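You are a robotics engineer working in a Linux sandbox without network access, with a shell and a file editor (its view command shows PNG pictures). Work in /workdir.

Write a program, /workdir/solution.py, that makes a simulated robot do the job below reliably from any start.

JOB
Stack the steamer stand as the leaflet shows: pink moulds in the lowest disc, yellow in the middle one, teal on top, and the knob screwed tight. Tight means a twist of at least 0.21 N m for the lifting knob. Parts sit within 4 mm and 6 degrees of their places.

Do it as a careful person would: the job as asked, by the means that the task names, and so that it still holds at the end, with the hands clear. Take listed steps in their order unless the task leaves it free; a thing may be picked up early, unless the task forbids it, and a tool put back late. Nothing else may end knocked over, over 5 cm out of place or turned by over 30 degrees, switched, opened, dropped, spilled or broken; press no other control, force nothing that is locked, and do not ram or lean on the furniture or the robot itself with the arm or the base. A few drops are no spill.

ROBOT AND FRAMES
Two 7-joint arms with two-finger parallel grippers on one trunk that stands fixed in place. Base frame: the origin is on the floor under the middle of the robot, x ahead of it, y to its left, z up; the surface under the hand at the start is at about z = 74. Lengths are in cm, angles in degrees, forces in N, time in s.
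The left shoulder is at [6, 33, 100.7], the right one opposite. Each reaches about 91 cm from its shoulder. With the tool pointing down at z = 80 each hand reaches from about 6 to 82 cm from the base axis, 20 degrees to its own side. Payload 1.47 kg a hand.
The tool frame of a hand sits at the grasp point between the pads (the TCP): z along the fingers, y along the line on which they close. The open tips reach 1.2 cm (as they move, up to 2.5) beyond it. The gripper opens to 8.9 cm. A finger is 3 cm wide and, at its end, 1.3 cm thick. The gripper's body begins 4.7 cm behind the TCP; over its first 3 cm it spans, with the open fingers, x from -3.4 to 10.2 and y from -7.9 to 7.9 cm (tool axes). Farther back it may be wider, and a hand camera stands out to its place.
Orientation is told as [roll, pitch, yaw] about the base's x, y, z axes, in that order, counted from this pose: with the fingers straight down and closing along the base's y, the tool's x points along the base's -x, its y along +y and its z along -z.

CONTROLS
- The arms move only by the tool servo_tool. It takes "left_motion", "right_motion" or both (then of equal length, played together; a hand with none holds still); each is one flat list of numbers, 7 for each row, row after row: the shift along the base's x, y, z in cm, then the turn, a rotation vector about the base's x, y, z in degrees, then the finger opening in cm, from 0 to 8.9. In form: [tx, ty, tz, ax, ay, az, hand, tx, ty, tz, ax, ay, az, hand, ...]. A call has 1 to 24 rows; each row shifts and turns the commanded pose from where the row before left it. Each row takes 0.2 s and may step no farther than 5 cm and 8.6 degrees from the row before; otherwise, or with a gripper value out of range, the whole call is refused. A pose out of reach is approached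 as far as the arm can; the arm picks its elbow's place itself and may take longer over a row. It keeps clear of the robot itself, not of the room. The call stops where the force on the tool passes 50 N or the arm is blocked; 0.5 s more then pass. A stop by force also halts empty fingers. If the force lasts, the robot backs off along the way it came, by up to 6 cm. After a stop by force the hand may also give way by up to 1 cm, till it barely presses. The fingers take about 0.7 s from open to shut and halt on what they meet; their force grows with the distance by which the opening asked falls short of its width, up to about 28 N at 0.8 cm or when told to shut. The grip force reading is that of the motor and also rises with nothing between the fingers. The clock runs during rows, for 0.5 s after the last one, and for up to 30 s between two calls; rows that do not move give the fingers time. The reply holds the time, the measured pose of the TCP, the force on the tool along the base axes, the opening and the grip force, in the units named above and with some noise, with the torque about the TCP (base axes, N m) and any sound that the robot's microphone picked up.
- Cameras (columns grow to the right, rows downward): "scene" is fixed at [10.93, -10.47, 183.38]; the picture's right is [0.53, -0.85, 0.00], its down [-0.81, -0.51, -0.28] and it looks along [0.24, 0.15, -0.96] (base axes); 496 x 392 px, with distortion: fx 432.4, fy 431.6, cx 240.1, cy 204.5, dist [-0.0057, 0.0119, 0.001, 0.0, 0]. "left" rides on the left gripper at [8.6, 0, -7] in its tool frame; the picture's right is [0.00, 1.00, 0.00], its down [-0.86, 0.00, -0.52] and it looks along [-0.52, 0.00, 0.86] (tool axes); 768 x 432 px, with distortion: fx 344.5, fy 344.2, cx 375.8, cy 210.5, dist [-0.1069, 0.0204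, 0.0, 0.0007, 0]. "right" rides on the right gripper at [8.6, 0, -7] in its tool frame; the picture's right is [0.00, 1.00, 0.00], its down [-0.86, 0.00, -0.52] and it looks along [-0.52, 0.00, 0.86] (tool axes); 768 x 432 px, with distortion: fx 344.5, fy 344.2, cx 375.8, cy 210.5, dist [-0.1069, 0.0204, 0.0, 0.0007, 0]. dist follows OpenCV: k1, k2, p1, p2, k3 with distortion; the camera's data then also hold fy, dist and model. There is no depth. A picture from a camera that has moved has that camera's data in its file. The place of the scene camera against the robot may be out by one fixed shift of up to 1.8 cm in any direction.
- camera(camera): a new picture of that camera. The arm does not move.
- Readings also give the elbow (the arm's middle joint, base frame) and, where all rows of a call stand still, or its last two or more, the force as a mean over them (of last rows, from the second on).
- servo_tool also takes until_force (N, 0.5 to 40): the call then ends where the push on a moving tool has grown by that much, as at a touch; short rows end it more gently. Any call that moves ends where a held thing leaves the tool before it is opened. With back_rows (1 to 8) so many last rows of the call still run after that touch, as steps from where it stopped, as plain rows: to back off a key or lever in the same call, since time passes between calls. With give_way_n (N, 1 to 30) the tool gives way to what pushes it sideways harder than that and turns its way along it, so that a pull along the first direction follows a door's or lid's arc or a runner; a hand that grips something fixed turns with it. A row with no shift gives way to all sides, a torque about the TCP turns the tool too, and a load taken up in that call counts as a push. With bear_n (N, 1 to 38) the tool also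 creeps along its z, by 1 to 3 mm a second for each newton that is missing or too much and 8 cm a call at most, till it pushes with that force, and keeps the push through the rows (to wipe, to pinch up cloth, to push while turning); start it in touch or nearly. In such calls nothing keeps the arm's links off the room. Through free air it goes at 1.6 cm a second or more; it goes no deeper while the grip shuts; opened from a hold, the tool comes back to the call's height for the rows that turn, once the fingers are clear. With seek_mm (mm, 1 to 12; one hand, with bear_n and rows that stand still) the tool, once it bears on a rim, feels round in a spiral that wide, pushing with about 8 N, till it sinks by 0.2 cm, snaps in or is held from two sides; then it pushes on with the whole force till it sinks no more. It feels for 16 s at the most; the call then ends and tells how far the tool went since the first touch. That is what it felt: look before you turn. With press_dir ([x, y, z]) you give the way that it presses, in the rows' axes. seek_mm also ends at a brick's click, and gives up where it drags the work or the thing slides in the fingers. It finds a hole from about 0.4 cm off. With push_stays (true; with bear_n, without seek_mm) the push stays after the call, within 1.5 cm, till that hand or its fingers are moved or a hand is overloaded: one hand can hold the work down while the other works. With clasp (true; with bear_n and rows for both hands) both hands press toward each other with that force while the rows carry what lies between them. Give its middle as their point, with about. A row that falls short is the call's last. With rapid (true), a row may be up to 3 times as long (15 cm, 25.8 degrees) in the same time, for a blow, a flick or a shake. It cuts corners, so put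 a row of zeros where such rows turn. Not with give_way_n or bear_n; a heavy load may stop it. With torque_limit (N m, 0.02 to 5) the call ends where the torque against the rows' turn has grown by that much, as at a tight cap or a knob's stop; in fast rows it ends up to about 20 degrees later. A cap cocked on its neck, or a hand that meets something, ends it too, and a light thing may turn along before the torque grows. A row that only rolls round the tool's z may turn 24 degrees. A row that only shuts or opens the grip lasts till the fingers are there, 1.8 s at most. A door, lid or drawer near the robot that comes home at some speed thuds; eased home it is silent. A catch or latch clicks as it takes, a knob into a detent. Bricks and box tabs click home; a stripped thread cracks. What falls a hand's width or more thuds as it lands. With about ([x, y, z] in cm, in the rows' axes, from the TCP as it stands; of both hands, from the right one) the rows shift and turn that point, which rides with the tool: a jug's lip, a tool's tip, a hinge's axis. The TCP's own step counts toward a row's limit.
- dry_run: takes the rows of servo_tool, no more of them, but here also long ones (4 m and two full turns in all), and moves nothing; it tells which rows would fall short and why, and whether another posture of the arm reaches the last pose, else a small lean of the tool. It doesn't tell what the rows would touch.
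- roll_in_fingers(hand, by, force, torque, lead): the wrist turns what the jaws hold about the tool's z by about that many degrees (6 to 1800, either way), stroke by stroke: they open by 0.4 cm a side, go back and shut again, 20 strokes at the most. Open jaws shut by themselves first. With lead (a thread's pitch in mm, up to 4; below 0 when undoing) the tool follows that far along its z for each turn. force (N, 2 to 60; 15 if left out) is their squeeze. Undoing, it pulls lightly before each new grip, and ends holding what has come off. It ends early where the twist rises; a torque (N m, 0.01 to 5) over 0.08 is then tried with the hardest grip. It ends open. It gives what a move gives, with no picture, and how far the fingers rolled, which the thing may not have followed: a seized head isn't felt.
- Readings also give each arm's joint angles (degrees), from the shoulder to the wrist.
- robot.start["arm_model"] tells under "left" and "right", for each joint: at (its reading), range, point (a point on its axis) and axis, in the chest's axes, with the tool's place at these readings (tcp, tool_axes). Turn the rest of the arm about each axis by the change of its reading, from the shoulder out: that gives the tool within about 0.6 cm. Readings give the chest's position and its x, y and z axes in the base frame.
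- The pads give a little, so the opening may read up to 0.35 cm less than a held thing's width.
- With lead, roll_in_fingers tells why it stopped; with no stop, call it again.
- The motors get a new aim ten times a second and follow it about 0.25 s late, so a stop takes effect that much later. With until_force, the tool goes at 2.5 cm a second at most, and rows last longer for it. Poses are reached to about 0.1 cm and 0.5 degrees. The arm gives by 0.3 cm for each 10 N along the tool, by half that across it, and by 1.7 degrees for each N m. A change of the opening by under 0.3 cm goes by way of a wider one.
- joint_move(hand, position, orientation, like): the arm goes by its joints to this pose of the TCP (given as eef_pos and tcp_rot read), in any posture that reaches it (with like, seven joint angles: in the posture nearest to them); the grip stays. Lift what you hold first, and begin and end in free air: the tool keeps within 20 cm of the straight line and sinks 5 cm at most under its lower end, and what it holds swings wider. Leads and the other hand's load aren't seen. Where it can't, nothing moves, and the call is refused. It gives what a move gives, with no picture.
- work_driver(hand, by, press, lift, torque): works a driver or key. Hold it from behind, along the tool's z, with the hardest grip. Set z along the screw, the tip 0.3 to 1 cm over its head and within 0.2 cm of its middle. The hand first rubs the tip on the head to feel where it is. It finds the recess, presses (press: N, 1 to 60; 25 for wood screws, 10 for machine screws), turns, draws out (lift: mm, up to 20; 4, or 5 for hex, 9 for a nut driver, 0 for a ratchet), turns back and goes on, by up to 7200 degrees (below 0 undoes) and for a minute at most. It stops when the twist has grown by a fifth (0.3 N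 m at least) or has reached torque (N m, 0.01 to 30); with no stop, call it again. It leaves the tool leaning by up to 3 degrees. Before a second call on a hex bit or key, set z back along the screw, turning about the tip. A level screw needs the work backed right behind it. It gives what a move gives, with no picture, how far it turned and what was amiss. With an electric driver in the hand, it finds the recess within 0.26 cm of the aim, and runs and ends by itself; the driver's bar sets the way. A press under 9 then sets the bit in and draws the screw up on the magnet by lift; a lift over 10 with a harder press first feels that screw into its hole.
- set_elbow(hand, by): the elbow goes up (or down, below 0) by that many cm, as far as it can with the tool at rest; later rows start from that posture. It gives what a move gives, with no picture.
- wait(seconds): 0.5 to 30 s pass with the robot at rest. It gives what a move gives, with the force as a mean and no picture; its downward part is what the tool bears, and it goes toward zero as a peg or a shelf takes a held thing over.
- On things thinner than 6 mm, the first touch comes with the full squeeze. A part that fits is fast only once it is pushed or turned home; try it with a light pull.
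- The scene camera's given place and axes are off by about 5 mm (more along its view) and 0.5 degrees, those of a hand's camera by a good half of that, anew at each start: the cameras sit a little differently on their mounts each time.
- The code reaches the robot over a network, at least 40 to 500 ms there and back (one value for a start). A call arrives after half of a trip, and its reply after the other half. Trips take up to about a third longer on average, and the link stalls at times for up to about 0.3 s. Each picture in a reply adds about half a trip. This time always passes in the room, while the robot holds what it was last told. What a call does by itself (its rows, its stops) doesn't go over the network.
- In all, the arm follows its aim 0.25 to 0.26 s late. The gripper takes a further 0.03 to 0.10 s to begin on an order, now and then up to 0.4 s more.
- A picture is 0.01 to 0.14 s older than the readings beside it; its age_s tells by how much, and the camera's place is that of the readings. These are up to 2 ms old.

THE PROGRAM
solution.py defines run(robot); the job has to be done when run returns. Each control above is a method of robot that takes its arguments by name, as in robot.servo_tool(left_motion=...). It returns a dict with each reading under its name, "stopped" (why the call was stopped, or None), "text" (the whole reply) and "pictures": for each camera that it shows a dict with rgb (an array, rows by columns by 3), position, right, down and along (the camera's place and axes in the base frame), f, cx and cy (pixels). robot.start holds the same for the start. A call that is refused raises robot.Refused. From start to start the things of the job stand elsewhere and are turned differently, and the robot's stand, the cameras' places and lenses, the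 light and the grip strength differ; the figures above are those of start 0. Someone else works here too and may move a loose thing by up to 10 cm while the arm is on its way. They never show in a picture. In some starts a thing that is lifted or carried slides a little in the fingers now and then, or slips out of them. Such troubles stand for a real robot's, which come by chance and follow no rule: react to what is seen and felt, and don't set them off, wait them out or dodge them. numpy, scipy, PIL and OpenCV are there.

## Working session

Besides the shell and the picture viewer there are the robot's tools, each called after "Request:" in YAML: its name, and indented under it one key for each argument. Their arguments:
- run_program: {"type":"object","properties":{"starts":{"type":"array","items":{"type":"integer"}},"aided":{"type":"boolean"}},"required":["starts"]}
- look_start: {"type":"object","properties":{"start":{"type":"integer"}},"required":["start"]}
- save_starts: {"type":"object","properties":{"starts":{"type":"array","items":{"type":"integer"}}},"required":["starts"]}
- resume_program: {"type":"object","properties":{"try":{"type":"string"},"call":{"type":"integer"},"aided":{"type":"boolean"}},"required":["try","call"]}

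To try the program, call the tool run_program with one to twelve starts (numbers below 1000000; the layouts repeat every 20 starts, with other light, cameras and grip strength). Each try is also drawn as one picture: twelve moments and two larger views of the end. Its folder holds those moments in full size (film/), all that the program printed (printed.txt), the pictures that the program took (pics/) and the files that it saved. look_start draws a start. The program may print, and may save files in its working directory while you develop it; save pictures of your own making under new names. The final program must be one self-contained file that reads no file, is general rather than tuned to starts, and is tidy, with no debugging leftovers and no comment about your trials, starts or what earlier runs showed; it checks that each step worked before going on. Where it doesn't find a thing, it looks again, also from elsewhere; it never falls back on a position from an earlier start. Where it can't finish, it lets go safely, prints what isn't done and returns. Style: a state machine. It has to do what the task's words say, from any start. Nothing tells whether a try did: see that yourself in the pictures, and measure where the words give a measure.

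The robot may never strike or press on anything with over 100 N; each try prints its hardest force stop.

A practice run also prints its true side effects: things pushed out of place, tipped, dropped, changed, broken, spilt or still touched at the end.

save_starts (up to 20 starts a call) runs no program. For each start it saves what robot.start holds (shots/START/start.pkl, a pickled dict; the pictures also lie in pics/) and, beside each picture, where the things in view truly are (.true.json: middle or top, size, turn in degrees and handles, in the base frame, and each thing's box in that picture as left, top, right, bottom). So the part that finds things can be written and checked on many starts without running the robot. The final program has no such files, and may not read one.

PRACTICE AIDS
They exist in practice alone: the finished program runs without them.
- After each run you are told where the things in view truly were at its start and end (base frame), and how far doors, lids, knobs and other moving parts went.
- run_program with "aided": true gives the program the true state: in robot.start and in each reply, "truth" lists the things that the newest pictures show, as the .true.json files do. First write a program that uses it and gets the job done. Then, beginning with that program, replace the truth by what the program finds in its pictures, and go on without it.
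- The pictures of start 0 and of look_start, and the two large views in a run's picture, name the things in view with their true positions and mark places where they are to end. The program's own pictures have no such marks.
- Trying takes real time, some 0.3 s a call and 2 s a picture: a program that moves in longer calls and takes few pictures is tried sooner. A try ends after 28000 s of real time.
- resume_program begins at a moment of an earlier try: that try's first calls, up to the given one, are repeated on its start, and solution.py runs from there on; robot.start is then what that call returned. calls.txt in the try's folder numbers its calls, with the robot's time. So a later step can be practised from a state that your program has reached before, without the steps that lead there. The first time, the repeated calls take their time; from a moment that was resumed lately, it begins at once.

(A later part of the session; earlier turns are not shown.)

```bash
cd /workdir; cat dev/plan.py; sed -n 1,330p dev/task.py
```

```text
# ---------------------------------------------------------------- the stack

ANY_YAW = tuple(range(0, 360, 15))
Target = namedtuple("Target", "place yaws hole on_stack")


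class Stack:
    """The stand and what is on it so far. Tier 0 is the stand's own plate."""

    def __init__(self, pose):
        self.centre, self.turns = pose[:2, 3], [bearing(pose[:3, 0])]
        self.filled, self.sleeves = [set()], 0

    @property
    def top(self):
        return len(self.turns) - 1

    def pose(self, tier):
        return pose_at((*self.centre, PLATE_Z + tier * TIER_H), turn(self.turns[tier] * UP))

    def shape(self, tier):
        return plate_shape(self.filled[tier], self.sleeves > tier, ROD_H - tier * TIER_H)

    def blockers(self, lowest=0):
        return [(self.pose(tier), self.shape(tier).solids) for tier in range(lowest, self.top + 1)]

    def moulds(self):
        """The moulds in the top tier."""
        return [Part(COLOURS[self.top], self.pose(self.top) @ pose_at(hole_place(hole))) for hole in self.filled[-1]]

    def covers(self, place):
        return apart(place, self.centre) < PLATE_R

    def points(self, rod=True, moulds=True):
        """Points on the stack, for keeping the hand clear."""
        parts = [Part("disc", self.pose(tier)) for tier in range(self.top + 1)] + self.moulds() * moulds
        heights = np.arange(ROD_TOP, PLATE_Z, -1.0) if rod else []
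        return np.vstack([part.points() for part in parts] + [ring(ROD_R, z, 6) + (*self.centre, 0) for z in heights])

    def needs(self):
        """The kind of part that the leaflet asks for next."""
        if len(self.filled[-1]) < 4:
            return COLOURS[self.top]
        if self.top == len(COLOURS) - 1:
            return "knob"
        return "disc" if self.sleeves > self.top else "sleeve"

    def lacks(self):
        """How many more parts of that kind the stand takes."""
        return {"knob": 1, "disc": 2 - self.top, "sleeve": 2 - self.top}.get(self.needs(), 4 - len(self.filled[-1]))

    def proper_turn(self, tier):
        """Each disc is turned an eighth against the plate below it."""
        return self.turns[0] + 45.0 * tier

    def misturn(self, tier):
        return wrap(self.turns[tier] - self.proper_turn(tier), 90)

    def out_of_line(self):
        """Whether the top disc has to be turned now; while it is being filled, placing a mould may still set it right."""
        return abs(self.misturn(self.top)) > (3.0 if len(self.filled[-1]) == 4 else 6.0)

    def target(self, hole=None):
        """Where the next part's foot belongs, and the yaws of the tool that suit it."""
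        plate = self.pose(self.top)
        if hole is None:
            return Target(carry(plate, UP * (TIER_H if self.sleeves > self.top else HUB_H)), ANY_YAW, None, True)
        outward = self.turns[-1] + 90 * hole
        return Target(carry(plate, hole_place(hole)), (outward, outward + 180), hole, True)

    def targets(self):
        return [self.target(hole) for hole in range(4) if hole not in self.filled[-1]] or [self.target()]

    def add(self, part, hole):
        if part.kind == "disc":
            self.turns.append(bearing(part.pose[:3, 0]))
            self.filled.append(set())
        elif part.kind == "sleeve":
            self.sleeves += 1
        elif hole is not None:
            self.filled[-1].add(hole)

    def note_filled_holes(self, view, blockers):
        """Note the holes of the top tier in which a picture plainly shows a mould that is not yet on record."""
        for hole in set(range(4)) - self.filled[-1]:
            seat = pose_at(self.target(hole).place)
            fit = fit_near(view, MOULD, seat, FLAT, blockers, 0.4)
            if (fit.quality > 0.7 and fit.share > 0.6 and np.linalg.norm((fit.pose - seat)[:3, 3]) < 0.45
                    and mould_colour(view, fit.pose, blockers) == COLOURS[self.top]):
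                self.filled[-1].add(hole)

    def locate(self, view, blockers=()):
        """Measure the top tier anew; if it has been moved, the tiers below have gone with it."""
        shape, pose = self.shape(self.top), self.pose(self.top)
        fit = fit_near(view, shape, pose, SEATED, blockers, 0.8, SMALL_TURNS)
        if fit.quality < 0.6:
            others = [fit_near(view, shape, guess, SEATED, blockers, 0.6, SMALL_TURNS)
                      for guess in likely_plates(view, shape, pose[2, 3], 6, 360) if apart(guess[:3, 3], self.centre) < 15]
            fit = max([fit] + [other for other in others if other.quality > 0.55 and other.share > 0.35], key=quality_of)
        if fit.quality < 0.5 or fit.share < 0.2:
            return False
        turned = wrap(bearing(fit.pose[:3, 0]) - self.turns[-1])
        for tier in range(self.top + 1) if apart(fit.pose[:2, 3], self.centre) > 1 else [self.top]:
            self.turns[tier] += turned
        self.centre = fit.pose[:2, 3]
        return True


# ---------------------------------------------------------------- choosing grasps

# The width between the pads; above the part's foot, the middle of the pads' contact, the finger tips
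# and the lowest that a tip's corner may come; the tool's leans; the tilt from which it falls on its foot.
Hold = namedtuple("Hold", "width middle tips lowest leans safe_tilt")
LEANS = (0, -10, 10, -20, 20, 30, 40, 50)
HOLDS = {"sleeve": Hold(3.3, 2.3, 1.6, 1.0, LEANS, 33), "knob": Hold(3.1, 2.3, 1.5, 1.0, LEANS, 13),
         "disc": Hold(3.3, 1.05, 0.55, 0.5, LEANS[:5], 30),
         **{colour: Hold(5.3, 2.55, 1.9, 1.5, LEANS[:6], 33) for colour in COLOURS}}
PITCHES = range(-30, 61, 5)
PLAY, SQUEEZE = 1.5, 0.78
HOVER = 6.5
Choice = namedtuple("Choice", "cost aim width")
NO_CHOICE = Choice(math.inf, None, 0.0)


def cost_of(option):
    return option.cost


def width_of(held):
    """How wide a part in the tool's frame is between the pads: across its wall, or from end to end."""
    return KINDS[held.kind].height if abs(held.pose[1, 2]) > 0.7 else HOLDS[held.kind].width


def in_hand(part, aim):
    """The part in the tool's frame, once the fingers have closed on it and drawn it to their middle."""
    held = part.moved(np.linalg.inv(tool_pose(aim)))
    return held.moved(pose_at((0.0, -held.middle[1], 0.0)))


def nominal_grip(kind, lean):
    """The pose in the tool frame of an upright part that is gripped with the tool leaning by so much."""
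    hold, slope = HOLDS[kind], math.radians(lean)
    beyond = min(hold.middle - hold.tips, (hold.middle - hold.lowest - 1.5 * abs(math.sin(slope))) / math.cos(slope))
    tool = tool_pose([0, 0, hold.middle, 0, lean, 0])
    return np.linalg.inv(tool @ pose_at((0, 0, beyond - tip_reach(hold.width))))


def tilt_cost(held, pitch):
    """A cost for how far from upright a held part would be put down at this pitch."""
    tilt = held.moved(tool_pose([0, 0, 0, 0, pitch, 0])).tilt
    return 0.1 * tilt + 10 * (tilt > HOLDS[held.kind].safe_tilt) + 0.02 * abs(pitch)


def upright_picks(part, lean):
    tool = np.linalg.inv(nominal_grip(part.kind, lean))
    aims = [aim_of(part.pose @ spun(yaw - bearing(part.pose[:3, 0])) @ tool) for yaw in ANY_YAW]
    return [Choice(0.0, aim, HOLDS[part.kind].width) for aim in aims]


def fallen_picks(part, lean):
    """Grips across a fallen part's wall, to stand it up, and by its ends, to fetch it out of a tight spot."""
    axis, wall, slope = part.pose[:3, 2], part.shape.walls[0], math.radians(lean)
    step = 15 if axis[2] < -0.98 else 90 if abs(axis[2]) < 0.25 else 180
    for yaw in bearing(axis) + np.arange(0, 360, step):
        by_ends = abs(heading(yaw + 90) @ axis) > 0.7
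        aim = np.r_[part.middle if by_ends else carry(part.pose, (wall.z0 + wall.z1) / 2 * UP), 0, lean, yaw]
        width, height = width_of(in_hand(part, aim)), aim[2] - part.hull()[:, 2].min()
        beyond = min((height - 0.4 - 1.55 * abs(math.sin(slope))) / math.cos(slope), 0.7)
        aim = backed(aim, tip_reach(width) - beyond)
        if beyond > -0.3:
            yield Choice(min(tilt_cost(in_hand(part, aim), pitch) for pitch in PITCHES) + 5 * by_ends, aim, width)


def set_downs(held, place):
    """Aims that bring the held part down on the place, upright or so that it may fall on its foot."""
    for pitch in PITCHES:
        part, cost = held.moved(tool_pose([0, 0, 0, 0, pitch, 0])), tilt_cost(held, pitch)
        touch = np.r_[part.middle[:2], part.hull()[:, 2].min()]
        for yaw in ANY_YAW:
            yield Choice(cost, np.r_[place - turn(yaw * UP) @ touch, 0, pitch, yaw], width_of(held))


def best_of(arm, choices, way_in, obstacles, near_yaw, bound):
    """The choice that, with its way in, keeps best within reach and clear of the obstacles, if it costs under the bound."""
    best = NO_CHOICE
    for cost, aim, width in sorted(choices, key=cost_of):
        if cost > bound:
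            break
        aim = arm.wound(aim)
        cost += max(arm.strain(aim), arm.strain(way_in(aim))) + 0.006 * abs(aim[5] - near_yaw)
        if cost < bound:
            gap = min(arm.room(at, width + PLAY, obstacles) for at in (aim, way_in(aim)))
            cost += 3 * max(1.5 - gap, 0) ** 2 + 0.3 * max(3 - gap, 0) if gap > 0.1 else math.inf
        if cost < bound:
            best, bound = Choice(cost, aim, width), cost
    return best


def best_pick(arm, part, lean, obstacles, near_yaw, bound=math.inf, window=180):
    choices = [choice for choice in (fallen_picks if part.fallen else upright_picks)(part, lean)
               if abs(wrap(choice.aim[5] - near_yaw)) <= window]
    return best_of(arm, choices, lambda aim: backed(aim, HOVER), obstacles, near_yaw, bound)


def above_rod(aim, centre):
    """The aim, raised if need be so that the palm stays off the top of the rod."""
    tool = tool_pose(aim)
    depth = carry(np.linalg.inv(tool), (*centre, ROD_TOP))[2]
    return aim + RAISE * max(-PALM + 0.45 - depth, 0) / -tool[2, 2]


def best_place(arm, held, target, obstacles, near_yaw, bound=math.inf):
    if target.on_stack:
        aims = [holding_aim(held.pose, target.place, yaw) for yaw in target.yaws]
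        aims = [above_rod(aim, target.place[:2]) for aim in aims] if target.hole is None else aims
        choices = [Choice(0.0, aim, width_of(held)) for aim in aims]
    else:
        choices = set_downs(held, target.place)
    return best_of(arm, choices, lambda aim: raised_to(aim, TRAVEL_Z), obstacles, near_yaw, bound)
# ---------------------------------------------------------------- the job

KNOB_TORQUE, KNOB_PITCH_MM, KNOB_ENTRY = 0.3, 1.0, 0.2
PATIENCE = 90
Errand = namedtuple("Errand", "cost arm part lean target pick")
NO_ERRAND = Errand(math.inf, None, None, 0, None, None)


class State(Enum):
    SURVEY = auto()
    FIND_STAND = auto()
    CALIBRATE = auto()
    PLAN = auto()
    SEARCH = auto()
    APPROACH = auto()
    GRASP = auto()
    CARRY = auto()
    AIM = auto()
    SEAT = auto()
    THREAD = auto()
    FEEL_WAY = auto()
    SET_DOWN = auto()
    RELEASE = auto()
    CHECK = auto()
    TURN_DISC = auto()
    LOST = auto()
    SCREW = auto()
    GIVE_UP = auto()
    CLEAR = auto()
    END = auto()


class Job:
    """The state machine. Each state is the method of its name and returns the next state."""

    def __init__(self, robot):
        self.robot = robot
        self.arms = [Arm(robot, "left", 1), Arm(robot, "right", -1)]
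        self.uncalibrated = list(self.arms)
        self.survey_views, self.parts, self.flats = [], [], []
        self.leaflet = self.stack = self.errand = self.target = self.goal = self.part = None
        self.searched, self.patience = 0, PATIENCE
        self.begun = self.tight = False

    def run(self, state=State.SURVEY):
        while state is not State.END:
            self.patience -= 1
            if self.patience == 0:
                state = State.GIVE_UP
            try:
                state = getattr(self, state.name.lower())()
            except self.robot.Refused as refusal:
                print(f"{state.name}: the robot refused a call: {refusal}")
                state = {State.GIVE_UP: State.CLEAR, State.CLEAR: State.END}.get(state, State.GIVE_UP)

    # ------------------------------------------------------------ what is where

    def obstacles(self, without=None, rod=True, moulds=True):
        clouds = [part.points() for part in self.parts if part is not without]
        clouds += [leaflet_points(self.leaflet)] if self.leaflet is not None else []
        clouds += [self.stack.points(rod, moulds)] if self.stack else []
        return np.vstack(clouds + [np.zeros((0, 3))])

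    def fallen_parts(self, view, kind, blockers, upright, known):
        """Parts of this kind that lie anyhow on the table or on the top tier, where nothing upright is plain to see."""
        stack, found = self.stack, []
        places = [part.middle for part in known if part.fallen and part.kind == kind]
        explained = [part for part in upright if part.quality > 0.7] + stack.moulds()

        def unexplained(place, on_stack):
            probe = Part(kind, pose_at(place - KINDS[kind].height / 2 * UP))
            return (stack.covers(place) == on_stack and on_table(self.leaflet, place)
                    and np.linalg.norm(place - view.eye) < 50 and view.sees(place[None], blockers)[0]
                    and not leaflet_hides(self.leaflet, view.eye, place)
                    and not any(probe.overlaps(part) for part in explained))

        plate = stack.pose(stack.top)[2, 3] + PLATE_H
        floors = [TABLE_Z + TRAY_FLOOR / 2] + [plate, plate + MOULD_H - MOULD_FOOT] * (kind != "disc")
        for floor in (floor for floor in floors if floor < view.eye[2] - 7):
            found += find_fallen(view, kind, floor, blockers, lambda place: unexplained(place, floor >= plate), places)
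        return [part for part in sorted(found, key=quality_of)
                if part.fallen or not any(part.overlaps(other) for other in upright)]

    def note_parts(self, view, blockers=()):
        """Bring the list of loose parts up to date with a picture."""
        blockers = [*blockers, *self.stack.blockers()]

        def in_sight(part):
            near = np.linalg.norm(part.place - view.eye) < 36 and not leaflet_hides(self.leaflet, view.eye, part.place)
            return view.sees(part.points(), blockers).mean() if near else 0.0

        known = [part for part in self.parts if in_sight(part) > 0.3]
        upright = [part for part in find_parts(view, self.leaflet, blockers, [part for part in known if not part.fallen])
                   if not (self.stack.covers(part.place) and part.place[2] < PLATE_Z - 0.5)]
        kinds = {part.kind for part in known if part.fallen}
        self.parts = [part for part in self.parts if in_sight(part) < 0.9]
        self.merge(upright)
        if self.misses_one():
            self.stack.note_filled_holes(view, blockers)
        for kind in kinds | ({self.stack.needs()} if self.misses_one() else set()):
            self.merge(self.fallen_parts(view, kind, blockers, upright, known))

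    def merge(self, found):
        for part in found:
            rivals = [old for old in self.parts if old.overlaps(part)]
            if part.kind == "disc" or all(old.kind != "disc" for old in rivals):
                self.parts = [old for old in self.parts if old not in rivals] + [part]

    def misses_one(self):
        """Whether a part of the kind that comes next is unaccounted for, other than by a doubtful sighting."""
        parts = [part for part in self.parts + [self.arm.held] if part and part.kind == self.stack.needs()]
        return self.begun and sum(part.quality > 0.6 for part in parts) < self.stack.lacks()

    def go(self, arm, goal):
        """Send a hand somewhere, with the other one out of its way."""
        other = self.other(arm)
        if apart(other.aim, goal) < 42 or other.aim[1] * other.side < 20:
            self.park(other)
        self.arm, obstacles = arm, self.obstacles()
        arrived = arm.travel(goal, obstacles)
        if arm.cramped():
            arm.unwind(goal, obstacles)
            arrived = arm.travel(goal, obstacles)
        return arrived

    def other(self, arm):
        return self.arms[arm is self.arms[0]]

    def park(self, arm):
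        place = np.r_[arm.shoulder[:2] + (28.0, 6.0 * arm.side), TRAVEL_Z + 3]
        return arm.travel(arm.aim_at(place, np.clip(arm.winding(arm.aim), -140, 140)), self.obstacles())

    def lookout(self, arm, point, winding):
        """An aim high over the point, or as near to that as the arm reaches."""
        away = np.subtract(point[:2], arm.shoulder[:2])
        place = arm.shoulder[:2] + away * min(1.0, 63.0 / np.linalg.norm(away))
        return arm.aim_at((*place, TRAVEL_Z + 1), winding)

    # ------------------------------------------------------------ getting to know the table

    def survey(self):
        for arm in self.arms:
            for ahead, aside, z, pitch in ((28.0, 3.0, 104.0, 0.0), (48.0, 5.0, 100.0, -10.0)):
                goal = arm.aim_at(np.r_[arm.shoulder[:2] + (ahead, aside * arm.side), z], -155.0, pitch)
                if arm.move(goal):
                    arm.raise_elbow()
                self.survey_views.append((arm, arm.look()))
            arm.move(arm.aim_at(np.r_[arm.shoulder[:2] + (28.0, 6.0 * arm.side), 100.0], -140.0))
        self.leaflet = find_leaflet([view for _, view in self.survey_views])
        return State.FIND_STAND if self.leaflet is not None else State.GIVE_UP

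    def find_stand(self):
        """Look for the stand with a free hand, from several places round where it is likely to be."""
        worker = self.arm
        arm = self.other(worker) if worker.held else worker
        middle = self.stack.centre if self.stack else carry(self.leaflet, (-24.0, 0.0, 0.0))[:2]
        for (x, y), winding in itertools.product(((0, 0), (-4, 12), (-4, -12), (-12, 0)), (-130, 0, 130)):
            if not self.go(arm, self.lookout(arm, middle + (x, y), winding) + 3 * RAISE):
                continue
            view = arm.look()
            if self.uncalibrated and (fit := find_bare_stand(view)):
                self.stack = Stack(fit.pose)
                return State.CALIBRATE
            if not self.uncalibrated and self.stack.locate(view):
                self.arm = worker
                return State.CARRY if worker.held else State.PLAN
        self.arm = worker
        return State.GIVE_UP

    def calibrate(self):
        """Find how a camera sits on its hand, from pictures of the stand taken from four sides."""
        arm, sightings = self.uncalibrated[0], []
        for winding in (-135, -45, 45, 135):
            if self.go(arm, self.lookout(arm, self.stack.centre, winding)):
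                view = arm.look()
                if fit := find_bare_stand(view):
                    sightings.append((view, fit))
                    self.stack = Stack(fit.pose)
        if len(sightings) < 3:
            return State.FIND_STAND
        mount, misfit = fit_mount(sightings, self.stack.shape(0))
        if misfit > 1.0:
            return State.CALIBRATE
        arm.mount = mount
        self.stack.locate(sightings[-1][0])
        self.survey_views += [(arm, view) for view, _ in sightings]
        self.uncalibrated.remove(arm)
        if self.uncalibrated:
            return State.CALIBRATE
        for arm, view in self.survey_views:
            view.remount(arm.mount)
        leaflet = find_leaflet([view for _, view in self.survey_views[:4]])
        self.leaflet = self.leaflet if leaflet is None else leaflet
        for _, view in self.survey_views[::-1]:
            self.note_parts(view)
        corners = np.array([self.stack.centre] + [part.place[:2] for part in self.parts])
        self.flats = [(place, MOULD_R) for place in flat_places([view for _, view in self.survey_views], corners)]
        self.begun = True
        return State.PLAN

    def search(self):
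        """Look over the table from the next of many places."""
        spots = list(itertools.product((-140, 140, 0), ((30, 0), (55, 8), (42, -22), (40, 20), (62, 0)), self.arms))
        winding, (ahead, aside), arm = spots[self.searched % len(spots)]
        self.searched += 1
        if self.go(arm, self.lookout(arm, arm.shoulder[:2] + (ahead, aside * arm.side), winding) + 4 * RAISE):
            self.note_parts(arm.look())
        return State.PLAN

    # ------------------------------------------------------------ choosing what to do next

    def best_errand(self, part, target):
        """The cheapest way for either hand to take an upright part to the target."""
        best, around_pick = NO_ERRAND, self.obstacles(part)
        around_place = self.obstacles(part, rod=target.hole is not None or not target.on_stack)
        leans = (0,) if part.kind == "knob" and target.on_stack else HOLDS[part.kind].leans
        for lean, arm in itertools.product(leans, self.arms):
            crossing = max(-arm.side * (part.place[1] - self.stack.centre[1]), 0)
            cost = 0.05 * abs(lean) + 0.5 * (arm is not self.arm) + 0.2 * crossing
            if cost < best.cost and apart(part.place, arm.shoulder) < 72 + 0.45 * abs(lean):
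                held = Part(part.kind, nominal_grip(part.kind, lean))
                place = best_place(arm, held, target, around_place, arm.aim_at(target.place, 0)[5], best.cost - cost)
                if place is not NO_CHOICE:
                    pick = best_pick(arm, part, lean, around_pick, place.aim[5], best.cost - cost - place.cost)
                    best = min(best, Errand(cost + place.cost + pick.cost, arm, part, lean, target, pick), key=cost_of)
        return best

    def room_at(self, place, kind, without=None):
        """The gap that a part of this kind would leave to its neighbours at a place on the table."""
        gaps = [apart(place, part.middle) - part.radius for part in self.parts if part is not without]
        return min(gaps + [apart(place, self.stack.centre) - PLATE_R]) - KINDS[kind].radius

    def free_spots(self, kind, without=None):
        """Flat places within easy reach that have room for the part, the roomiest first and none close to another."""
        places = [place for place, radius in self.flats if radius > KINDS[kind].radius - 0.2
                  and min(apart(place, arm.shoulder) for arm in self.arms) < 65]
        spots = []
        for place in sorted(places, key=lambda place: -self.room_at(place, kind, without)):
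            if self.room_at(place, kind, without) > 0.8 and all(apart(place, spot.place) > 6 for spot in spots):
                spots.append(Target(place, ANY_YAW, None, False))
        return spots[:16]

    def direct_errand(self, parts):
        """Share the parts out among the targets, and begin so that the disc stays in balance."""
        targets, filled = self.stack.targets(), self.stack.filled[-1]
        errands = [[self.best_errand(part, target) for target in targets] for part in parts]
        rows, columns = linear_sum_assignment([[min(errand.cost, 1e3) for errand in row] for row in errands])

        def urgency(errand):
            balances = errand.target is not None and errand.target.hole is not None and (errand.target.hole + 2) % 4 in filled
            return errand.cost - 100 * balances

        return min((errands[row][column] for row, column in zip(rows, columns)), key=urgency)

    def relay_errand(self, part):
        """Take a part that no hand can bring to the stack to a free spot from which one can."""
        best = NO_ERRAND
        for spot in self.free_spots(part.kind, part):
            there = Part(part.kind, pose_at(spot.place))
            onward = min(self.best_errand(there, target).cost for target in self.stack.targets())
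            if onward < best.cost:
                errand = self.best_errand(part, spot)
                best = min(best, errand._replace(cost=errand.cost + onward), key=cost_of)
        return best

    def righting_errand(self, part):
        """Take a fallen part to a free spot and put it down as nearly upright as can be."""
        best, obstacles = NO_ERRAND, self.obstacles(part)
        picks = [Errand(pick.cost, arm, part, lean, None, pick) for arm in self.arms for lean in PITCHES[::2]
                 for pick in [best_pick(arm, part, lean, obstacles, arm.aim_at(part.place, 0)[5])]]
        for errand, spot in itertools.product(sorted(picks, key=cost_of)[:4], self.free_spots(part.kind, part)):
            cost = errand.cost + 0.3 * max(5 - self.room_at(spot.place, part.kind, part), 0)
            if cost < best.cost:
                aim = errand.pick.aim
                place = best_place(errand.arm, in_hand(part, aim), spot, obstacles, aim[5], best.cost - cost)
                best = min(best, errand._replace(cost=cost + place.cost, target=spot), key=cost_of)
        return best

    def plan(self):
        if self.stack.out_of_line():
            return State.TURN_DISC
        parts = [part for part in self.parts if part.kind == self.stack.needs()]
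        parts = [part for part in parts if self.stack.covers(part.middle)] or parts
        upright = [part for part in parts if not part.fallen]
        self.errand = self.direct_errand(upright) if upright else NO_ERRAND
        if self.errand.cost > 12:
            detours = [self.righting_errand(part) if part.fallen else self.relay_errand(part) for part in parts]
            self.errand = min([self.errand, *detours], key=cost_of)
        return State.APPROACH if self.errand.cost < math.inf else State.SEARCH

    # ------------------------------------------------------------ picking up

    def approach(self):
        """Hover over the part and see exactly where it is now."""
        arm, part, pick = self.errand.arm, self.errand.part, self.errand.pick
        arm.opening = pick.width + PLAY
        if not self.go(arm, backed(pick.aim, HOVER)):
            arm.failed_aims.append(pick.aim)
            return State.PLAN
        self.note_parts(arm.look())
        self.parts = [other for other in self.parts if other is not part]
        for self.part in self.parts:
            if self.part.kind == part.kind and self.part.fallen == part.fallen and apart(self.part.middle, part.middle) < 2:
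                return State.GRASP
        print(f"The {part.kind} part is not as it was seen; looking for it again.")
        return State.PLAN

    def grasp(self):
        arm, part = self.arm, self.part
        _, aim, width = best_pick(arm, part, self.errand.lean, self.obstacles(part), arm.aim[5],
                                  self.errand.pick.cost + 8, 20 if part.fallen else 50)
        if width != self.errand.pick.width or abs(aim[5] - arm.aim[5]) > 50:
            arm.failed_aims.append(self.errand.pick.aim)
            return State.PLAN
        way_in = backed(aim, 1.0) - aim
        if arm.move(backed(aim, HOVER)):
            arm.glide(aim, 2.2, 5.0, 0.5, way_in)
        if (arm.measured() - aim) @ way_in < 0.5:
            arm.set_fingers(width - SQUEEZE)
        if not (arm.holds() and abs(arm.read("opening") - width) < 0.6):
            print(f"No good grip on the {part.kind} part; trying again.")
            arm.failed_aims.append(aim)
            arm.set_fingers(width + PLAY)
            arm.move(backed(arm.aim, HOVER))
            return State.PLAN
        arm.held, self.target = in_hand(part, arm.measured()), self.errand.target
        self.parts.remove(part)
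        if tilt_of(part.pose) < 1 and not self.stack.covers(part.place):
            self.flats.append((part.place, part.radius))
```

```bash
cd /workdir; sed -n 330,610p dev/task.py; cat dev/debug.py
```

```text
            self.flats.append((part.place, part.radius))
        arm.move(arm.aim + 3.5 * RAISE, row_shift=1.5)
        return State.CARRY

    # ------------------------------------------------------------ carrying and putting down

    def held_blockers(self, view):
        held = self.arm.held
        return [held.moved(view.tool).blocker] if held else []

    def see_held(self, view):
        fit = fit_held(view, self.arm.held)
        if fit.quality > 0.45:
            self.arm.held.pose = np.linalg.inv(view.tool) @ fit.pose

    def goal_for(self, target, bound):
        """The best aim for putting the held part on the target."""
        arm, held = self.arm, self.arm.held
        if held.kind == "knob" and target.on_stack and (np.abs(held.pose[:2, 3]).max() > 0.4 or held.pose[2, 2] > -0.997):
            return NO_CHOICE
        if held.kind == "disc" and target.on_stack:
            turned = bearing((tool_pose(holding_aim(held.pose, target.place, 0)) @ held.pose)[:3, 0])
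            target = target._replace(yaws=[self.stack.proper_turn(self.stack.top + 1) - turned + 90 * k for k in range(4)])
        obstacles = self.obstacles(rod=target.hole is not None or not target.on_stack)
        return best_place(arm, held, target, obstacles, arm.aim[5], bound)

    def choose_goal(self):
        """Keep to the target if the held part can be put there; else take another hole or a free spot."""
        kind = self.arm.held.kind
        if self.target.on_stack:
            groups = [[self.stack.target(self.target.hole)], self.stack.targets()]
        else:
            groups = [[self.target] * (self.room_at(self.target.place, kind) > 0.4)]
        for targets in [*groups, self.free_spots(kind)]:
            best = NO_CHOICE
            for target in targets:
                if (choice := self.goal_for(target, best.cost)) is not NO_CHOICE:
                    best, self.target, self.goal = choice, target, choice.aim
            if best is not NO_CHOICE:
                return True
        return False

    def carry(self):
        arm = self.arm
        if not arm.holds():
            return State.LOST
        if not self.choose_goal():
            return State.GIVE_UP
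        above = raised_to(self.goal, TRAVEL_Z)
        if arm.held.kind == "disc":
            beside = [above + np.r_[17.0 * heading(above[5] + side), 0, 0, 0] for side in (-90, 90)]
            above = min(beside, key=lambda aim: arm.stretch(aim) + 3 * max(abs(arm.winding(aim)) - 150, 0)
                        + 10 * max(3 - clearance(aim, arm.opening, self.obstacles(), arm.held), 0))
        if self.go(arm, above) and arm.holds():
            return State.AIM
        arm.failed_aims += [self.goal] * arm.holds()
        return State.CARRY

    def aim(self):
        """See the part in the fingers and its place in one picture."""
        arm, before = self.arm, self.goal
        view = arm.look()
        self.see_held(view)
        if not self.target.on_stack:
            self.note_parts(view, self.held_blockers(view))
        elif not self.stack.locate(view, self.held_blockers(view)):
            return State.FIND_STAND
        if not self.choose_goal() or apart(self.goal, before) > 2.5 or abs(self.goal[5] - before[5]) > 20:
            return State.CARRY
        return State.SET_DOWN if not self.target.on_stack else State.THREAD if self.target.hole is None else State.SEAT

    def with_foot_at(self, z):
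        """The goal, raised so that the held part's foot is at this height."""
        return raised_to(self.goal, self.goal[2] + z - carry(tool_pose(self.goal), self.arm.held.place)[2])

    def close_in(self, hover):
        """Come down to an aim over the goal, look again and correct the goal."""
        arm, before = self.arm, self.goal
        if not (arm.move(raised_to(self.goal, arm.aim[2])) and arm.move(hover, row_shift=3.0)):
            return False
        self.see_held(view := arm.look())
        if arm.held.kind != "disc" and self.target.on_stack and not self.stack.locate(view, self.held_blockers(view)):
            return False
        if not self.choose_goal() or apart(self.goal, before) > 1.5 or np.abs(self.goal - before)[3:].max() > 10:
            return False
        return arm.move(np.r_[self.goal[:2], arm.aim[2], self.goal[3:]])

    def back_off(self, why):
        print(f"The {self.arm.held.kind} part {why}; lifting it and trying again.")
        self.arm.failed_aims.append(self.goal)
        self.arm.move(raised_to(self.arm.aim, TRAVEL_Z), row_shift=2.0)
        return State.CARRY

    def height_left(self):
        return self.arm.measured()[2] - self.goal[2]

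    def swing(self, angle):
        """Turn the hand about the rod, and with it the top disc."""
        arm, centre = self.arm, np.r_[self.stack.centre, 0.0]
        arm.move(np.r_[centre + turn(angle * UP) @ (arm.aim[:3] - centre), arm.aim[3:5], arm.aim[5] + angle])
        self.stack.turns[-1] += angle

    def seat(self):
        """Lower a mould into its hole."""
        if not self.close_in(self.goal + 3.2 * RAISE):
            return self.back_off("is not over its hole")
        self.arm.glide(self.goal + 0.08 * RAISE, 0.9, 4.0, 0.3)
        if self.height_left() > 0.45 or not self.arm.holds():
            return self.back_off("did not go into its hole")
        if abs(self.stack.misturn(self.stack.top)) > 1.5:
            self.swing(-np.clip(self.stack.misturn(self.stack.top), -8, 8))
        return State.RELEASE

    def foot_on_rod(self):
        """How low a part's foot is once nothing but its seat can stop it."""
        return ROD_TOP - (KNOB_ENTRY if self.arm.held.kind == "knob" else THREAD_H + 0.6)

    def thread(self):
        """Lower a sleeve, a disc or the knob onto the end of the rod."""
        if not self.close_in(self.with_foot_at(ROD_TOP + 1.9)):
            return self.back_off("is not over the rod")
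        self.arm.glide(self.with_foot_at(ROD_TOP - THREAD_H - 0.8), 0.6, 4.0, 0.15)
        if self.arm.held.kind == "knob":
            self.arm.bear(4.0)
        return State.FEEL_WAY

    def feel_way(self):
        """Where the part bears on the rod's end or on the step under the thread, feel for the way on."""
        arm = self.arm
        for seek_mm in (0, 3, 0, 3, 0, 5, 0):
            if not arm.holds():
                return State.LOST
            self.see_held(view := arm.look())
            if carry(view.tool, arm.held.place)[2] < self.foot_on_rod():
                break
            arm.bear(5.0, seek_mm)
        else:
            return self.back_off("did not go onto the rod")
        if arm.held.kind != "knob" and self.height_left() > 0.2:
            arm.glide(np.r_[arm.aim[:2], self.goal[2] + 0.08, arm.aim[3:]], 2.2, 10.0, 0.4)
        return State.RELEASE

    def set_down(self):
        """Stand the part on a free spot, to be picked up anew."""
        if not self.close_in(self.goal + 2.0 * RAISE):
            return self.back_off("is not over a free spot")
        self.arm.glide(self.goal - 0.6 * RAISE, 1.0, 3.0, 0.15)
        return State.RELEASE

    def release(self):
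        arm = self.arm
        held, arm.held = arm.held, None
        self.part = held.moved(tool_pose(arm.measured()))
        arm.set_fingers(width_of(held) + PLAY)
        arm.move(arm.aim + 2 * RAISE, row_shift=1.0)
        if self.target.on_stack:
            arm.move(raised_to(arm.aim, max(arm.aim[2] + 4.5, ROD_TOP + 3.5)))
            return State.CHECK
        if self.part.tilt < HOLDS[held.kind].safe_tilt:
            self.part = Part(held.kind, pose_at(self.target.place, turn(bearing(self.part.pose[:3, 0]) * UP)))
        self.parts.append(self.part)
        return State.PLAN

    def see_placed(self, view):
        """The part that was just let go, as the picture shows it at its place or askew near it."""
        part, stack = self.part, self.stack
        pose = pose_at((*part.place[:2], self.target.place[2]), turn(bearing(part.pose[:3, 0]) * UP))
        shape = plate_shape(rod=ROD_TOP - pose[2, 3]) if part.kind == "disc" else part.shape
        blockers, yaws = ([], SMALL_TURNS) if part.kind == "disc" else (stack.blockers(stack.top), (0,))
        fits = [fit_near(view, shape, pose, LOOSE, blockers, 0.4, yaws, (0.0, 0.35, 0.7))]
        if fits[0].quality < 0.6 and self.target.hole is None:
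            fits += [fit_near(view, shape, pose_at(z * UP) @ pose, LOOSE, blockers, 0.4, yaws, (-0.3, 0.0, 0.3))
                     for z in np.arange(1.0, ROD_TOP - pose[2, 3], 0.9)]
        elif fits[0].quality < 0.6:
            fits += [fit_near(view, shape, nudged(pose, np.r_[UP, lean * heading(way)]), LOOSE, blockers, 1.6, yaws, (-0.5, 0.0, 0.5))
                     for lean in (8, 20, 32) for way in range(0, 360, 45)]
        fit = max(fits, key=quality_of)
        return Part(part.kind, fit.pose, fit.quality) if fit.quality > 0.5 else None

    def check(self):
        """See that the part sits in its place; if it doesn't seem to, look from other sides as well."""
        arm, kind, askew = self.arm, self.part.kind, []
        for winding in (None, -100, 100):
            if winding is not None and not self.go(arm, self.lookout(arm, self.target.place, winding)):
                continue
            part = self.see_placed(view := arm.look())
            if part is None:
                continue
            above = part.place[2] - self.target.place[2]
            if abs(above) > (1.2 if kind == "knob" else 0.5) or tilt_of(part.pose) > 6:
                askew.append(part)
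                continue
            self.part = part
            if kind == "knob":
                return State.CLEAR if self.tight and above < 0.4 else State.SCREW
            self.stack.add(part, self.target.hole)
            print(f"Placed: {kind}.")
            self.searched, self.patience, arm.failed_aims = 0, PATIENCE, []
            return State.PLAN if self.stack.locate(view) else State.FIND_STAND
        print(f"The {kind} part does not sit in its place.")
        self.parts += sorted(askew, key=quality_of)[-1:]
        return State.PLAN

    def turn_disc(self):
        """Bring the top disc into line: turn it by one of its moulds, or by its hub while it has none."""
        stack = self.stack
        kind = COLOURS[stack.top] if stack.filled[-1] else "disc"
        targets = [stack.target(hole) for hole in stack.filled[-1]]
        targets = targets or [Target(stack.pose(stack.top)[:3, 3], ANY_YAW, None, True)]
        obstacles = self.obstacles(rod=kind != "disc", moulds=False)
        choices = [(best_place(arm, Part(kind, nominal_grip(kind, lean)), target, obstacles, arm.aim[5]), arm)
                   for arm in self.arms for target in targets for lean in (0, 20)]
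        (_, aim, width), arm = min(choices, key=lambda choice: choice[0].cost + 2 * (choice[1] is not self.arm))
        if aim is None:
            return State.GIVE_UP
        arm.opening = width + PLAY
        if self.go(arm, raised_to(aim, TRAVEL_Z)) and arm.move(aim + 4 * RAISE) and arm.glide(aim, 1.4, 4.0, 0.35):
            arm.set_fingers(width - SQUEEZE)
            self.swing(-np.clip(stack.misturn(stack.top), -15, 15))
            arm.set_fingers(width + PLAY)
        else:
            arm.failed_aims.append(aim)
        arm.move(raised_to(arm.aim, TRAVEL_Z), row_shift=2.0)
        return State.PLAN if stack.locate(arm.look()) else State.FIND_STAND

    def lost(self):
        """The part has left the fingers: see where it has landed."""
        arm = self.arm
        print(f"The {arm.held.kind} part has slipped out; looking for it.")
        if self.target.on_stack and apart(carry(tool_pose(arm.aim), arm.held.place), self.target.place) < 1.5:
            return State.RELEASE
        arm.held = None
        arm.move(raised_to(arm.aim, TRAVEL_Z))
        arm.set_fingers(WIDE_OPEN)
        self.note_parts(arm.look())
        return State.PLAN

    # ------------------------------------------------------------ finishing

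    def screw(self):
        """Centre the hand on the knob and roll the knob in the fingers till it is tight."""
        arm, above = self.arm, self.arm.aim
        aim = holding_aim(nominal_grip("knob", 0), self.part.place, arm.aim_at(self.part.place, 0)[5])
        self.tight = False
        if arm.move(raised_to(aim, above[2])) and arm.glide(aim, 1.4, 4.0, 0.35):
            for _ in range(4):
                why = arm.roll(1800, KNOB_TORQUE, KNOB_PITCH_MM)
                if why:
                    self.tight = "rose to the torque" in why
                    break
        arm.set_fingers(HOLDS["knob"].width + PLAY)
        arm.move(raised_to(arm.aim, above[2]), row_shift=1.5)
        return State.CHECK

    def give_up(self):
        """Put down what is in the hand, on a free spot if there is one, and tell what is left to do."""
        print(f"Not done: stopped at the {self.stack.needs() + ' part' if self.stack else 'stand'}.")
        arm = self.arm
        if arm.held:
            self.target = Target(np.r_[self.stack.centre, TABLE_Z], ANY_YAW, None, False)
            if self.choose_goal():
                self.go(arm, self.goal + 2.0 * RAISE)
            lowest = arm.held.moved(tool_pose(arm.aim)).hull()[:, 2].min()
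            arm.glide(arm.aim + (TABLE_Z - 0.5 - lowest) * RAISE, 3.0, 4.0, 0.3)
            self.release()
        return State.CLEAR

    def clear(self):
        for arm in self.arms:
            self.park(arm)
        return State.END


def run(robot):
    Job(robot).run()


# ---- debug only
import pickle, time
np.set_printoptions(precision=2, suppress=True, linewidth=200)
_META = []
import builtins
say = builtins.print
def print(*a):
    with open("log.txt", "a") as f: say(*a, file=f)
_JOB = [None]
def _t(): return max(a.reply["time"] for a in _JOB[0].arms)
def _wrap_state(name):
    f = getattr(Job, name)
    def g(self):
        _JOB[0] = self; c = time.process_time(); n = len(_META)
        print(f"[{_t():.0f}] {name.upper()}")
        r = f(self)
        if name == "plan" and self.errand and self.errand.arm and r is State.APPROACH:
            e = self.errand; print("   errand", e.arm.name, e.part.kind, e.part.place, "lean", e.lean, "cost %.1f" % e.cost, "hole", e.target.hole, e.target.place, "w %.0f" % e.arm.winding(e.pick.aim), "cpu %.1f" % (time.process_time() - c))
        if name in ("plan", "lost", "search", "approach") and any(p.fallen for p in self.parts): print("   fallen", *[f"{p.kind} {p.middle} axis {p.pose[:3, 2]} q{p.quality:.2f}" for p in self.parts if p.fallen])
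        if name in ("carry", "aim") and self.arm.held and not self.target.on_stack: print("   goal", self.goal, "tilt %.0f" % self.arm.held.moved(tool_pose(self.goal)).tilt)
        if name == "calibrate": print("   mounts", [a.mount for a in self.arms], [(p.kind, p.place[:2].round(0).tolist()) for p in self.parts], None if self.leaflet is None else self.leaflet[:2, 3])
        if name in ("check", "grasp"):
            p = self.part; print("   part", p.kind, p.place, "tilt %.1f" % tilt_of(p.pose), "q %.2f" % p.quality, "misturn %.1f" % self.stack.misturn(self.stack.top), "open", self.arm.read("opening"), self.arm.read("gripper_force"))
        if name in ("seat", "thread", "set_down", "feel_way"):
            a = self.arm; e = a.measured() - self.goal; print("   left", e, "F", a.read("force"), "j", a.read("joint angles").round(0), "w %.0f" % a.winding(a.aim))
        if r in (State.PLAN, State.SCREW):
            keep = {k: v for k, v in self.__dict__.items() if k in ("parts", "leaflet")}
            keep = {k: [(p.kind, p.pose, p.quality, p.fallen) for p in v] if isinstance(v, list) else v for k, v in keep.items()}
            keep.update(flats=self.flats, stack=self.stack and dict(self.stack.__dict__), mounts=[a.mount for a in self.arms], aims=[a.aim for a in self.arms], time=_t())
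            pickle.dump(keep, open("model_%04d.pkl" % _t(), "wb"))
        return r
    setattr(Job, name, g)
for _s in State:
    if _s is not State.END: _wrap_state(_s.name.lower())
_look = Arm.look
def _look2(self):
    v = _look(self); j = _JOB[0]
    _META.append(dict(hand=self.name, tool=v.tool, opening=v.opening, mount=self.mount.copy(), time=_t(), held=self.held and (self.held.kind, self.held.pose.copy()),
                      stack=j.stack and pickle.loads(pickle.dumps(j.stack.__dict__)), leaflet=j.leaflet))
    pickle.dump(_META, open("meta.pkl", "wb")); print("   pic", len(_META) - 1)
    return v
Arm.look = _look2
_play = Arm.play
def _play2(self, aims, **o):
    ok = _play(self, aims, **o); r = self.reply
    extra = [l for l in r["text"].split("\n") if not l.startswith(("left_", "right_", "chest", "time", "truth", "left joints", "right joints")) and l.strip()]
    if not ok or any("sound" in l or "heard" in l for l in extra): print("   !", self.name, self.measured(), "->", aims[-1], "F", self.read("force"), "o", self.read("opening"), "j", self.read("joint angles").round(0), " | ".join(extra)[:260])
    return ok
Arm.play = _play2
_glide = Arm.glide
def _glide2(self, goal, *a):
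    errs = []; feel = self.feel
    def f(*b):
        ok = feel(*b); errs.append(((self.measured() - goal)[:3] * 100).round().astype(int).tolist()); return ok
    self.feel = f; ok = _glide(self, goal, *a); del self.feel
    print("   glide", ok, *errs); return ok
Arm.glide = _glide2
_elbow = Arm.raise_elbow
def _elbow2(self, *a):
    r = self.reply; e = self.read("elbow"); _elbow(self, *a)
    if r is not self.reply: print("   elbow", self.name, e, "->", self.read("elbow"), self.read("joint angles").round(0))
Arm.raise_elbow = _elbow2
_travel = Arm.travel
def _travel2(self, goal, obs):
    ok = _travel(self, goal, obs)
    if not ok: print("   travel failed", self.name, self.aim, goal)
    return ok
Arm.travel = _travel2
_unwind = Arm.unwind
def _unwind2(self, goal, obs):
    j = self.read("joint angles").round(0); t = _t(); _unwind(self, goal, obs)
    print("   unwind", self.name, j, "->", self.read("joint angles").round(0), self.aim, "%.0f s" % (_t() - t))
Arm.unwind = _unwind2
_bear = Arm.bear
def _bear2(self, *a):
    p = self.measured(); _bear(self, *a); print("   bear", a, self.measured() - p, self.reply["text"].split("first touch:")[1:])
Arm.bear = _bear2
_locate = Stack.locate
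def _locate2(self, view, blockers=()):
    ok = _locate(self, view, blockers); f = refine(view, self.shape(self.top), self.pose(self.top), LOOSE, blockers)
    print("   stack", ok, self.centre, np.array(self.turns), "q %.2f sh %.2f" % (f.quality, f.share), "dz %.2f tilt %.1f" % (f.pose[2, 3] - self.pose(self.top)[2, 3], tilt_of(f.pose))); return ok
Stack.locate = _locate2
_fit_held = fit_held
def fit_held(view, part):
    f = _fit_held(view, part); p = np.linalg.inv(view.tool) @ f.pose
    print("   held q %.2f" % f.quality, p[:3, 3], "d", p[:3, 3] - part.pose[:3, 3], "swing %.1f" % math.degrees(math.asin(p[0, 2]) - math.asin(part.pose[0, 2]))); return f
_fit_mount = fit_mount
def fit_mount(s, shape):
    r = _fit_mount(s, shape); print("   mount", len(s), r[0], "misfit %.2f" % r[1]); return r
_run = run
def run(robot):
    roll = robot.roll_in_fingers
    class R:
        def __getattr__(self, k): return getattr(robot, k)
        def roll_in_fingers(self, **k):
            r = roll(**k); print("   roll", " | ".join(l for l in r["text"].split("\n") if not l.startswith(("chest", "truth", "left_" if k["hand"] == "right" else "right_")))); return r
    _run(R())
```

```bash
cd /workdir; cat dev/vision.py
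```

```text
# ---------------------------------------------------------------- pictures

def sample(image, pixels, mode=cv2.INTER_LINEAR):
    pixels = np.asarray(pixels, np.float32)
    flat = pixels.reshape(1, -1, 2) if pixels.ndim < 3 else pixels
    found = cv2.remap(image, flat[..., 0], flat[..., 1], mode, borderMode=cv2.BORDER_REPLICATE)
    return found.reshape(pixels.shape[:-1] + image.shape[2:])


def edge_tensor(rgb, blur):
    """Per pixel: squared colour gradient, and the two parts of its doubled-angle direction."""
    smooth = cv2.GaussianBlur(np.sqrt(rgb.astype(np.float32) + 6), (0, 0), blur)
    gx, gy = cv2.Scharr(smooth, -1, 1, 0) / 32, cv2.Scharr(smooth, -1, 0, 1) / 32
    xx, yy, xy = (gx * gx).sum(-1), (gy * gy).sum(-1), (gx * gy).sum(-1)
    return np.dstack([xx + yy, xx - yy, 2 * xy])


def across(tensor, normals):
    """The share of sampled edge tensors that runs across the given normals."""
    nx, ny = normals[..., 0], normals[..., 1]
    return tensor[..., 1] * (nx * nx - ny * ny) + tensor[..., 2] * 2 * nx * ny


def behind_drum(eye, points, drum):
    """Which of the points a drum hides from the eye; all are given in the drum's frame."""
    rays, points = eye - points, points - (drum.x, drum.y, 0.0)
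    rise = np.where(np.abs(rays[:, 2]) < 1e-9, 1e-9, rays[:, 2])
    t0, t1 = (drum.z0 + 0.03 - points[:, 2]) / rise, (drum.z1 - 0.03 - points[:, 2]) / rise
    low, high = np.maximum(np.minimum(t0, t1), 0), np.minimum(np.maximum(t0, t1), 1)
    nearest = -(points[:, :2] * rays[:, :2]).sum(1) / ((rays[:, :2] ** 2).sum(1) + 1e-9)
    t = np.clip(nearest, low, np.maximum(high, low))
    return (high > low) & (np.linalg.norm(points[:, :2] + t[:, None] * rays[:, :2], axis=1) < drum.r - 0.08)


def told_pose(picture):
    u, _, v = np.linalg.svd(np.array([picture[axis] for axis in ("right", "down", "along")], float))
    return pose_at(picture["position"], (u @ v).T)


class View:
    """A hand camera's picture, with the place of the camera and of the fingers."""

    def __init__(self, picture, tool, opening, mount):
        self.rgb = np.asarray(picture["rgb"])
        self.tool, self.opening = tool, opening
        self.told = told_pose(picture)
        self.focal = np.array([picture["f"], picture.get("fy", picture["f"])])
        self.middle = np.array([picture["cx"], picture["cy"]])
        self.dist = np.array(picture.get("dist", np.zeros(5)), float)
        self.tensor = edge_tensor(self.rgb, 0.7)
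        self.faint = 5 * float(np.median(self.tensor[..., 0])) + 4e-4
        self.field = cv2.GaussianBlur(self.tensor / (self.tensor[..., :1] + 2 * self.faint), (0, 0), 1.5)
        self.level = float(np.percentile(self.rgb.max(-1), 70))
        self.remount(mount)
        self.beyond_fingers = np.zeros(self.rgb.shape[:2], np.uint8)
        self.beyond_fingers[4:-4, 4:-4] = 1
        for box in finger_boxes(opening):
            corners = self.project(carry(tool, list(itertools.product(*zip(*box)))))
            cv2.fillConvexPoly(self.beyond_fingers, cv2.convexHull(corners.astype(np.int32)), 0)

    def remount(self, mount):
        """Correct the told camera pose by a shift and a turn in its own frame."""
        self.camera = self.told @ nudged(np.eye(4), mount)
        self.eye = self.camera[:3, 3]

    def local(self, points):
        return (np.asarray(points, float) - self.eye) @ self.camera[:3, :3]

    def project(self, points):
        q = self.local(points)
        depth = np.maximum(q[..., 2], 0.1)
        x, y = np.clip(q[..., 0] / depth, -4, 4), np.clip(q[..., 1] / depth, -4, 4)
        k1, k2, p1, p2, k3 = self.dist
        r = x * x + y * y
        gain = 1 + r * (k1 + r * (k2 + r * k3))
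        bent = [x * gain + 2 * p1 * x * y + p2 * (r + 2 * x * x), y * gain + p1 * (r + 2 * y * y) + 2 * p2 * x * y]
        return np.stack(bent, -1) * self.focal + self.middle

    def shows_room(self, pixels):
        """Which pixels lie in the picture and off the fingers."""
        return sample(self.beyond_fingers, pixels, cv2.INTER_NEAREST) > 0

    def sees(self, points, blockers=()):
        """Which points lie in the picture and are hidden neither by a finger nor by a (pose, drums) blocker."""
        pixels, size = self.project(points), np.array(self.rgb.shape[1::-1])
        seen = (self.local(points)[:, 2] > 1) & ((pixels > 3) & (pixels < size - 4)).all(1)
        to_tool = np.linalg.inv(self.tool)
        eye = carry(to_tool, self.eye)
        step = 1 / (carry(to_tool, points) - eye + 1e-9)
        for low, high in finger_boxes(self.opening):
            t0, t1 = (low - eye) * step, (high - eye) * step
            enter, leave = np.minimum(t0, t1).max(1), np.maximum(t0, t1).min(1)
            seen &= ~((enter < leave) & (enter > 0) & (enter < 0.98))
        for pose, drums in blockers:
            back = np.linalg.inv(pose)
            for drum in drums:
                seen &= ~behind_drum(carry(back, self.eye), carry(back, points), drum)
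        return seen

    def colours(self, points, blockers=()):
        """The colours at those of the points that are in sight."""
        points = points[self.sees(points, blockers)]
        return sample(self.rgb, self.project(points)).astype(float) if len(points) else np.zeros((0, 3))


def ring(r, z, count=24):
    angles = np.linspace(0, 2 * np.pi, count, endpoint=False)
    return np.c_[r * np.cos(angles), r * np.sin(angles), np.full(count, z)]


# ---------------------------------------------------------------- fitting a shape to a picture

Outline = namedtuple("Outline", "points pixels normals share")
Fit = namedtuple("Fit", "pose quality share count")
NO_FIT = Fit(np.eye(4), 0.0, 0.0, 0)
FLAT = np.array([3.0, 3.0, 0.3, 0.01, 0.01, 10.0])
SEATED = np.array([3.0, 3.0, 0.02, 0.01, 0.01, 10.0])
SLID = np.array([1.0, 0.1, 0.4, 0.01, 0.01, 10.0])
SWUNG = np.array([1.0, 0.1, 0.5, 0.3, 10.0, 10.0])
RESTING = np.array([3.0, 3.0, 0.4, 10.0, 10.0, 10.0])
LOOSE = np.array([3.0, 3.0, 3.0, 10.0, 10.0, 10.0])


def quality_of(fit):
    return fit.quality


def evidence_of(fit):
    return fit.quality * fit.count


def outline(view, shape, pose, blockers=()):
    """The shape's visible edge points (in its frame), their pixels and normals, and the share in sight."""
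    eye = carry(np.linalg.inv(pose), view.eye)
    points, tangents = [], []
    for arc in shape.arcs:
        spokes = ring(1.0, 0.0, int(8 + 16 * arc.r))
        rim = spokes * arc.r + (arc.x, arc.y, arc.z)
        facing = ((eye - rim) * spokes).sum(1) / np.linalg.norm(eye - rim, axis=1)
        side = arc.side if eye[2] > arc.z else -arc.side
        keep = facing * side >= 0.05 * (side == NEAR)
        points.append(rim[keep])
        tangents.append(np.cross(UP, spokes[keep]))
    for wall in shape.walls:
        if math.hypot(*eye[:2]) > 1.5 * wall.r:
            spread = math.degrees(math.acos(wall.r / math.hypot(*eye[:2])))
            heights = np.arange(wall.z0, wall.z1, 0.3)[:, None]
            for side in (-1, 1):
                points.append(wall.r * heading(bearing(eye) + side * spread) + heights * UP)
                tangents.append(np.ones_like(heights) * UP)
    points, tangents = np.vstack(points), np.vstack(tangents)
    free = np.ones(len(points), bool)
    for drum in shape.solids:
        free &= ~behind_drum(eye, points, drum)
    keep = free & view.sees(carry(pose, points), blockers)
    pixels = view.project(carry(pose, points[keep]))
    along = view.project(carry(pose, points[keep] + 0.01 * tangents[keep])) - pixels
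    normals = along[:, ::-1] * (1, -1) / (np.linalg.norm(along, axis=1, keepdims=True) + 1e-9)
    return Outline(points[keep], pixels, normals, keep.sum() / max(free.sum(), 1))


def nearest_edges(view, line, reach):
    """For each outline point: the offset of the best edge along its normal, and that edge's weight."""
    offsets = np.arange(-2 * reach - 1, 2 * reach + 1.01, 0.5)
    probes = line.pixels[:, None] + offsets[None, :, None] * line.normals[:, None]
    power = np.maximum(across(sample(view.tensor, probes, cv2.INTER_CUBIC), line.normals[:, None]), 0)
    slope = np.sqrt(power)
    before, here, after = slope[:, :-2], slope[:, 1:-1], slope[:, 2:]
    peaks = (here >= before) & (here > after)
    strength = here / (here + 2 * math.sqrt(view.faint))
    best = (peaks * strength * np.exp(-0.5 * (offsets[1:-1] / reach) ** 2)).argmax(1)
    pick = np.arange(len(best)), best
    fraction = 0.25 * (before - after)[pick] / np.minimum((before - 2 * here + after)[pick], -1e-9)
    return offsets[1:-1][best] + np.clip(fraction, -0.25, 0.25), (peaks * strength)[pick]


def refine(view, shape, pose, spread=FLAT, blockers=(), axes=np.eye(3)):
    """Pull the shape onto the picture's edges; spread tells how far it may be out along and about the axes."""
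    total, basis = np.zeros(6), np.kron(np.eye(2), axes)
    for reach in (3.0, 2.0, 1.5, 1.0, 1.0):
        line = outline(view, shape, pose, blockers)
        if len(line.points) < 20:
            return Fit(pose, 0.0, line.share, 0)
        offsets, weights = nearest_edges(view, line, reach)
        slopes = np.stack([((view.project(carry(nudged(pose, 0.01 * unit), line.points)) - line.pixels)
                            * line.normals).sum(1) / 0.01 for unit in basis.T], 1)
        step, trust = np.zeros(6), np.diag(2.0 / spread ** 2)
        for _ in range(6):
            firm = weights / (1 + ((offsets - slopes @ step) / (0.5 * reach)) ** 2)
            step = np.linalg.solve(slopes.T @ (slopes * firm[:, None]) + trust, slopes.T @ (firm * offsets) - trust @ total)
        pose, total = nudged(pose, basis @ step), total + step
    agree = np.exp(-0.5 * ((offsets - slopes @ step) / 0.8) ** 2)
    return Fit(pose, float(np.mean(agree * np.minimum(weights / 0.5, 1))), line.share, len(agree))


def best_pose(view, shape, poses, blockers=()):
    """Out of many poses that lie close together, the one whose outline matches the picture best."""
    line = outline(view, shape, poses[len(poses) // 2], blockers)
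    if len(line.points) < 20:
        return NO_FIT
    poses = np.array(poses)
    points = np.einsum("pij,nj->pni", poses[:, :3, :3], line.points) + poses[:, None, :3, 3]
    matches = across(sample(view.field, view.project(points)), line.normals).mean(1)
    return Fit(poses[matches.argmax()], float(matches.max()), line.share, len(line.points))
```

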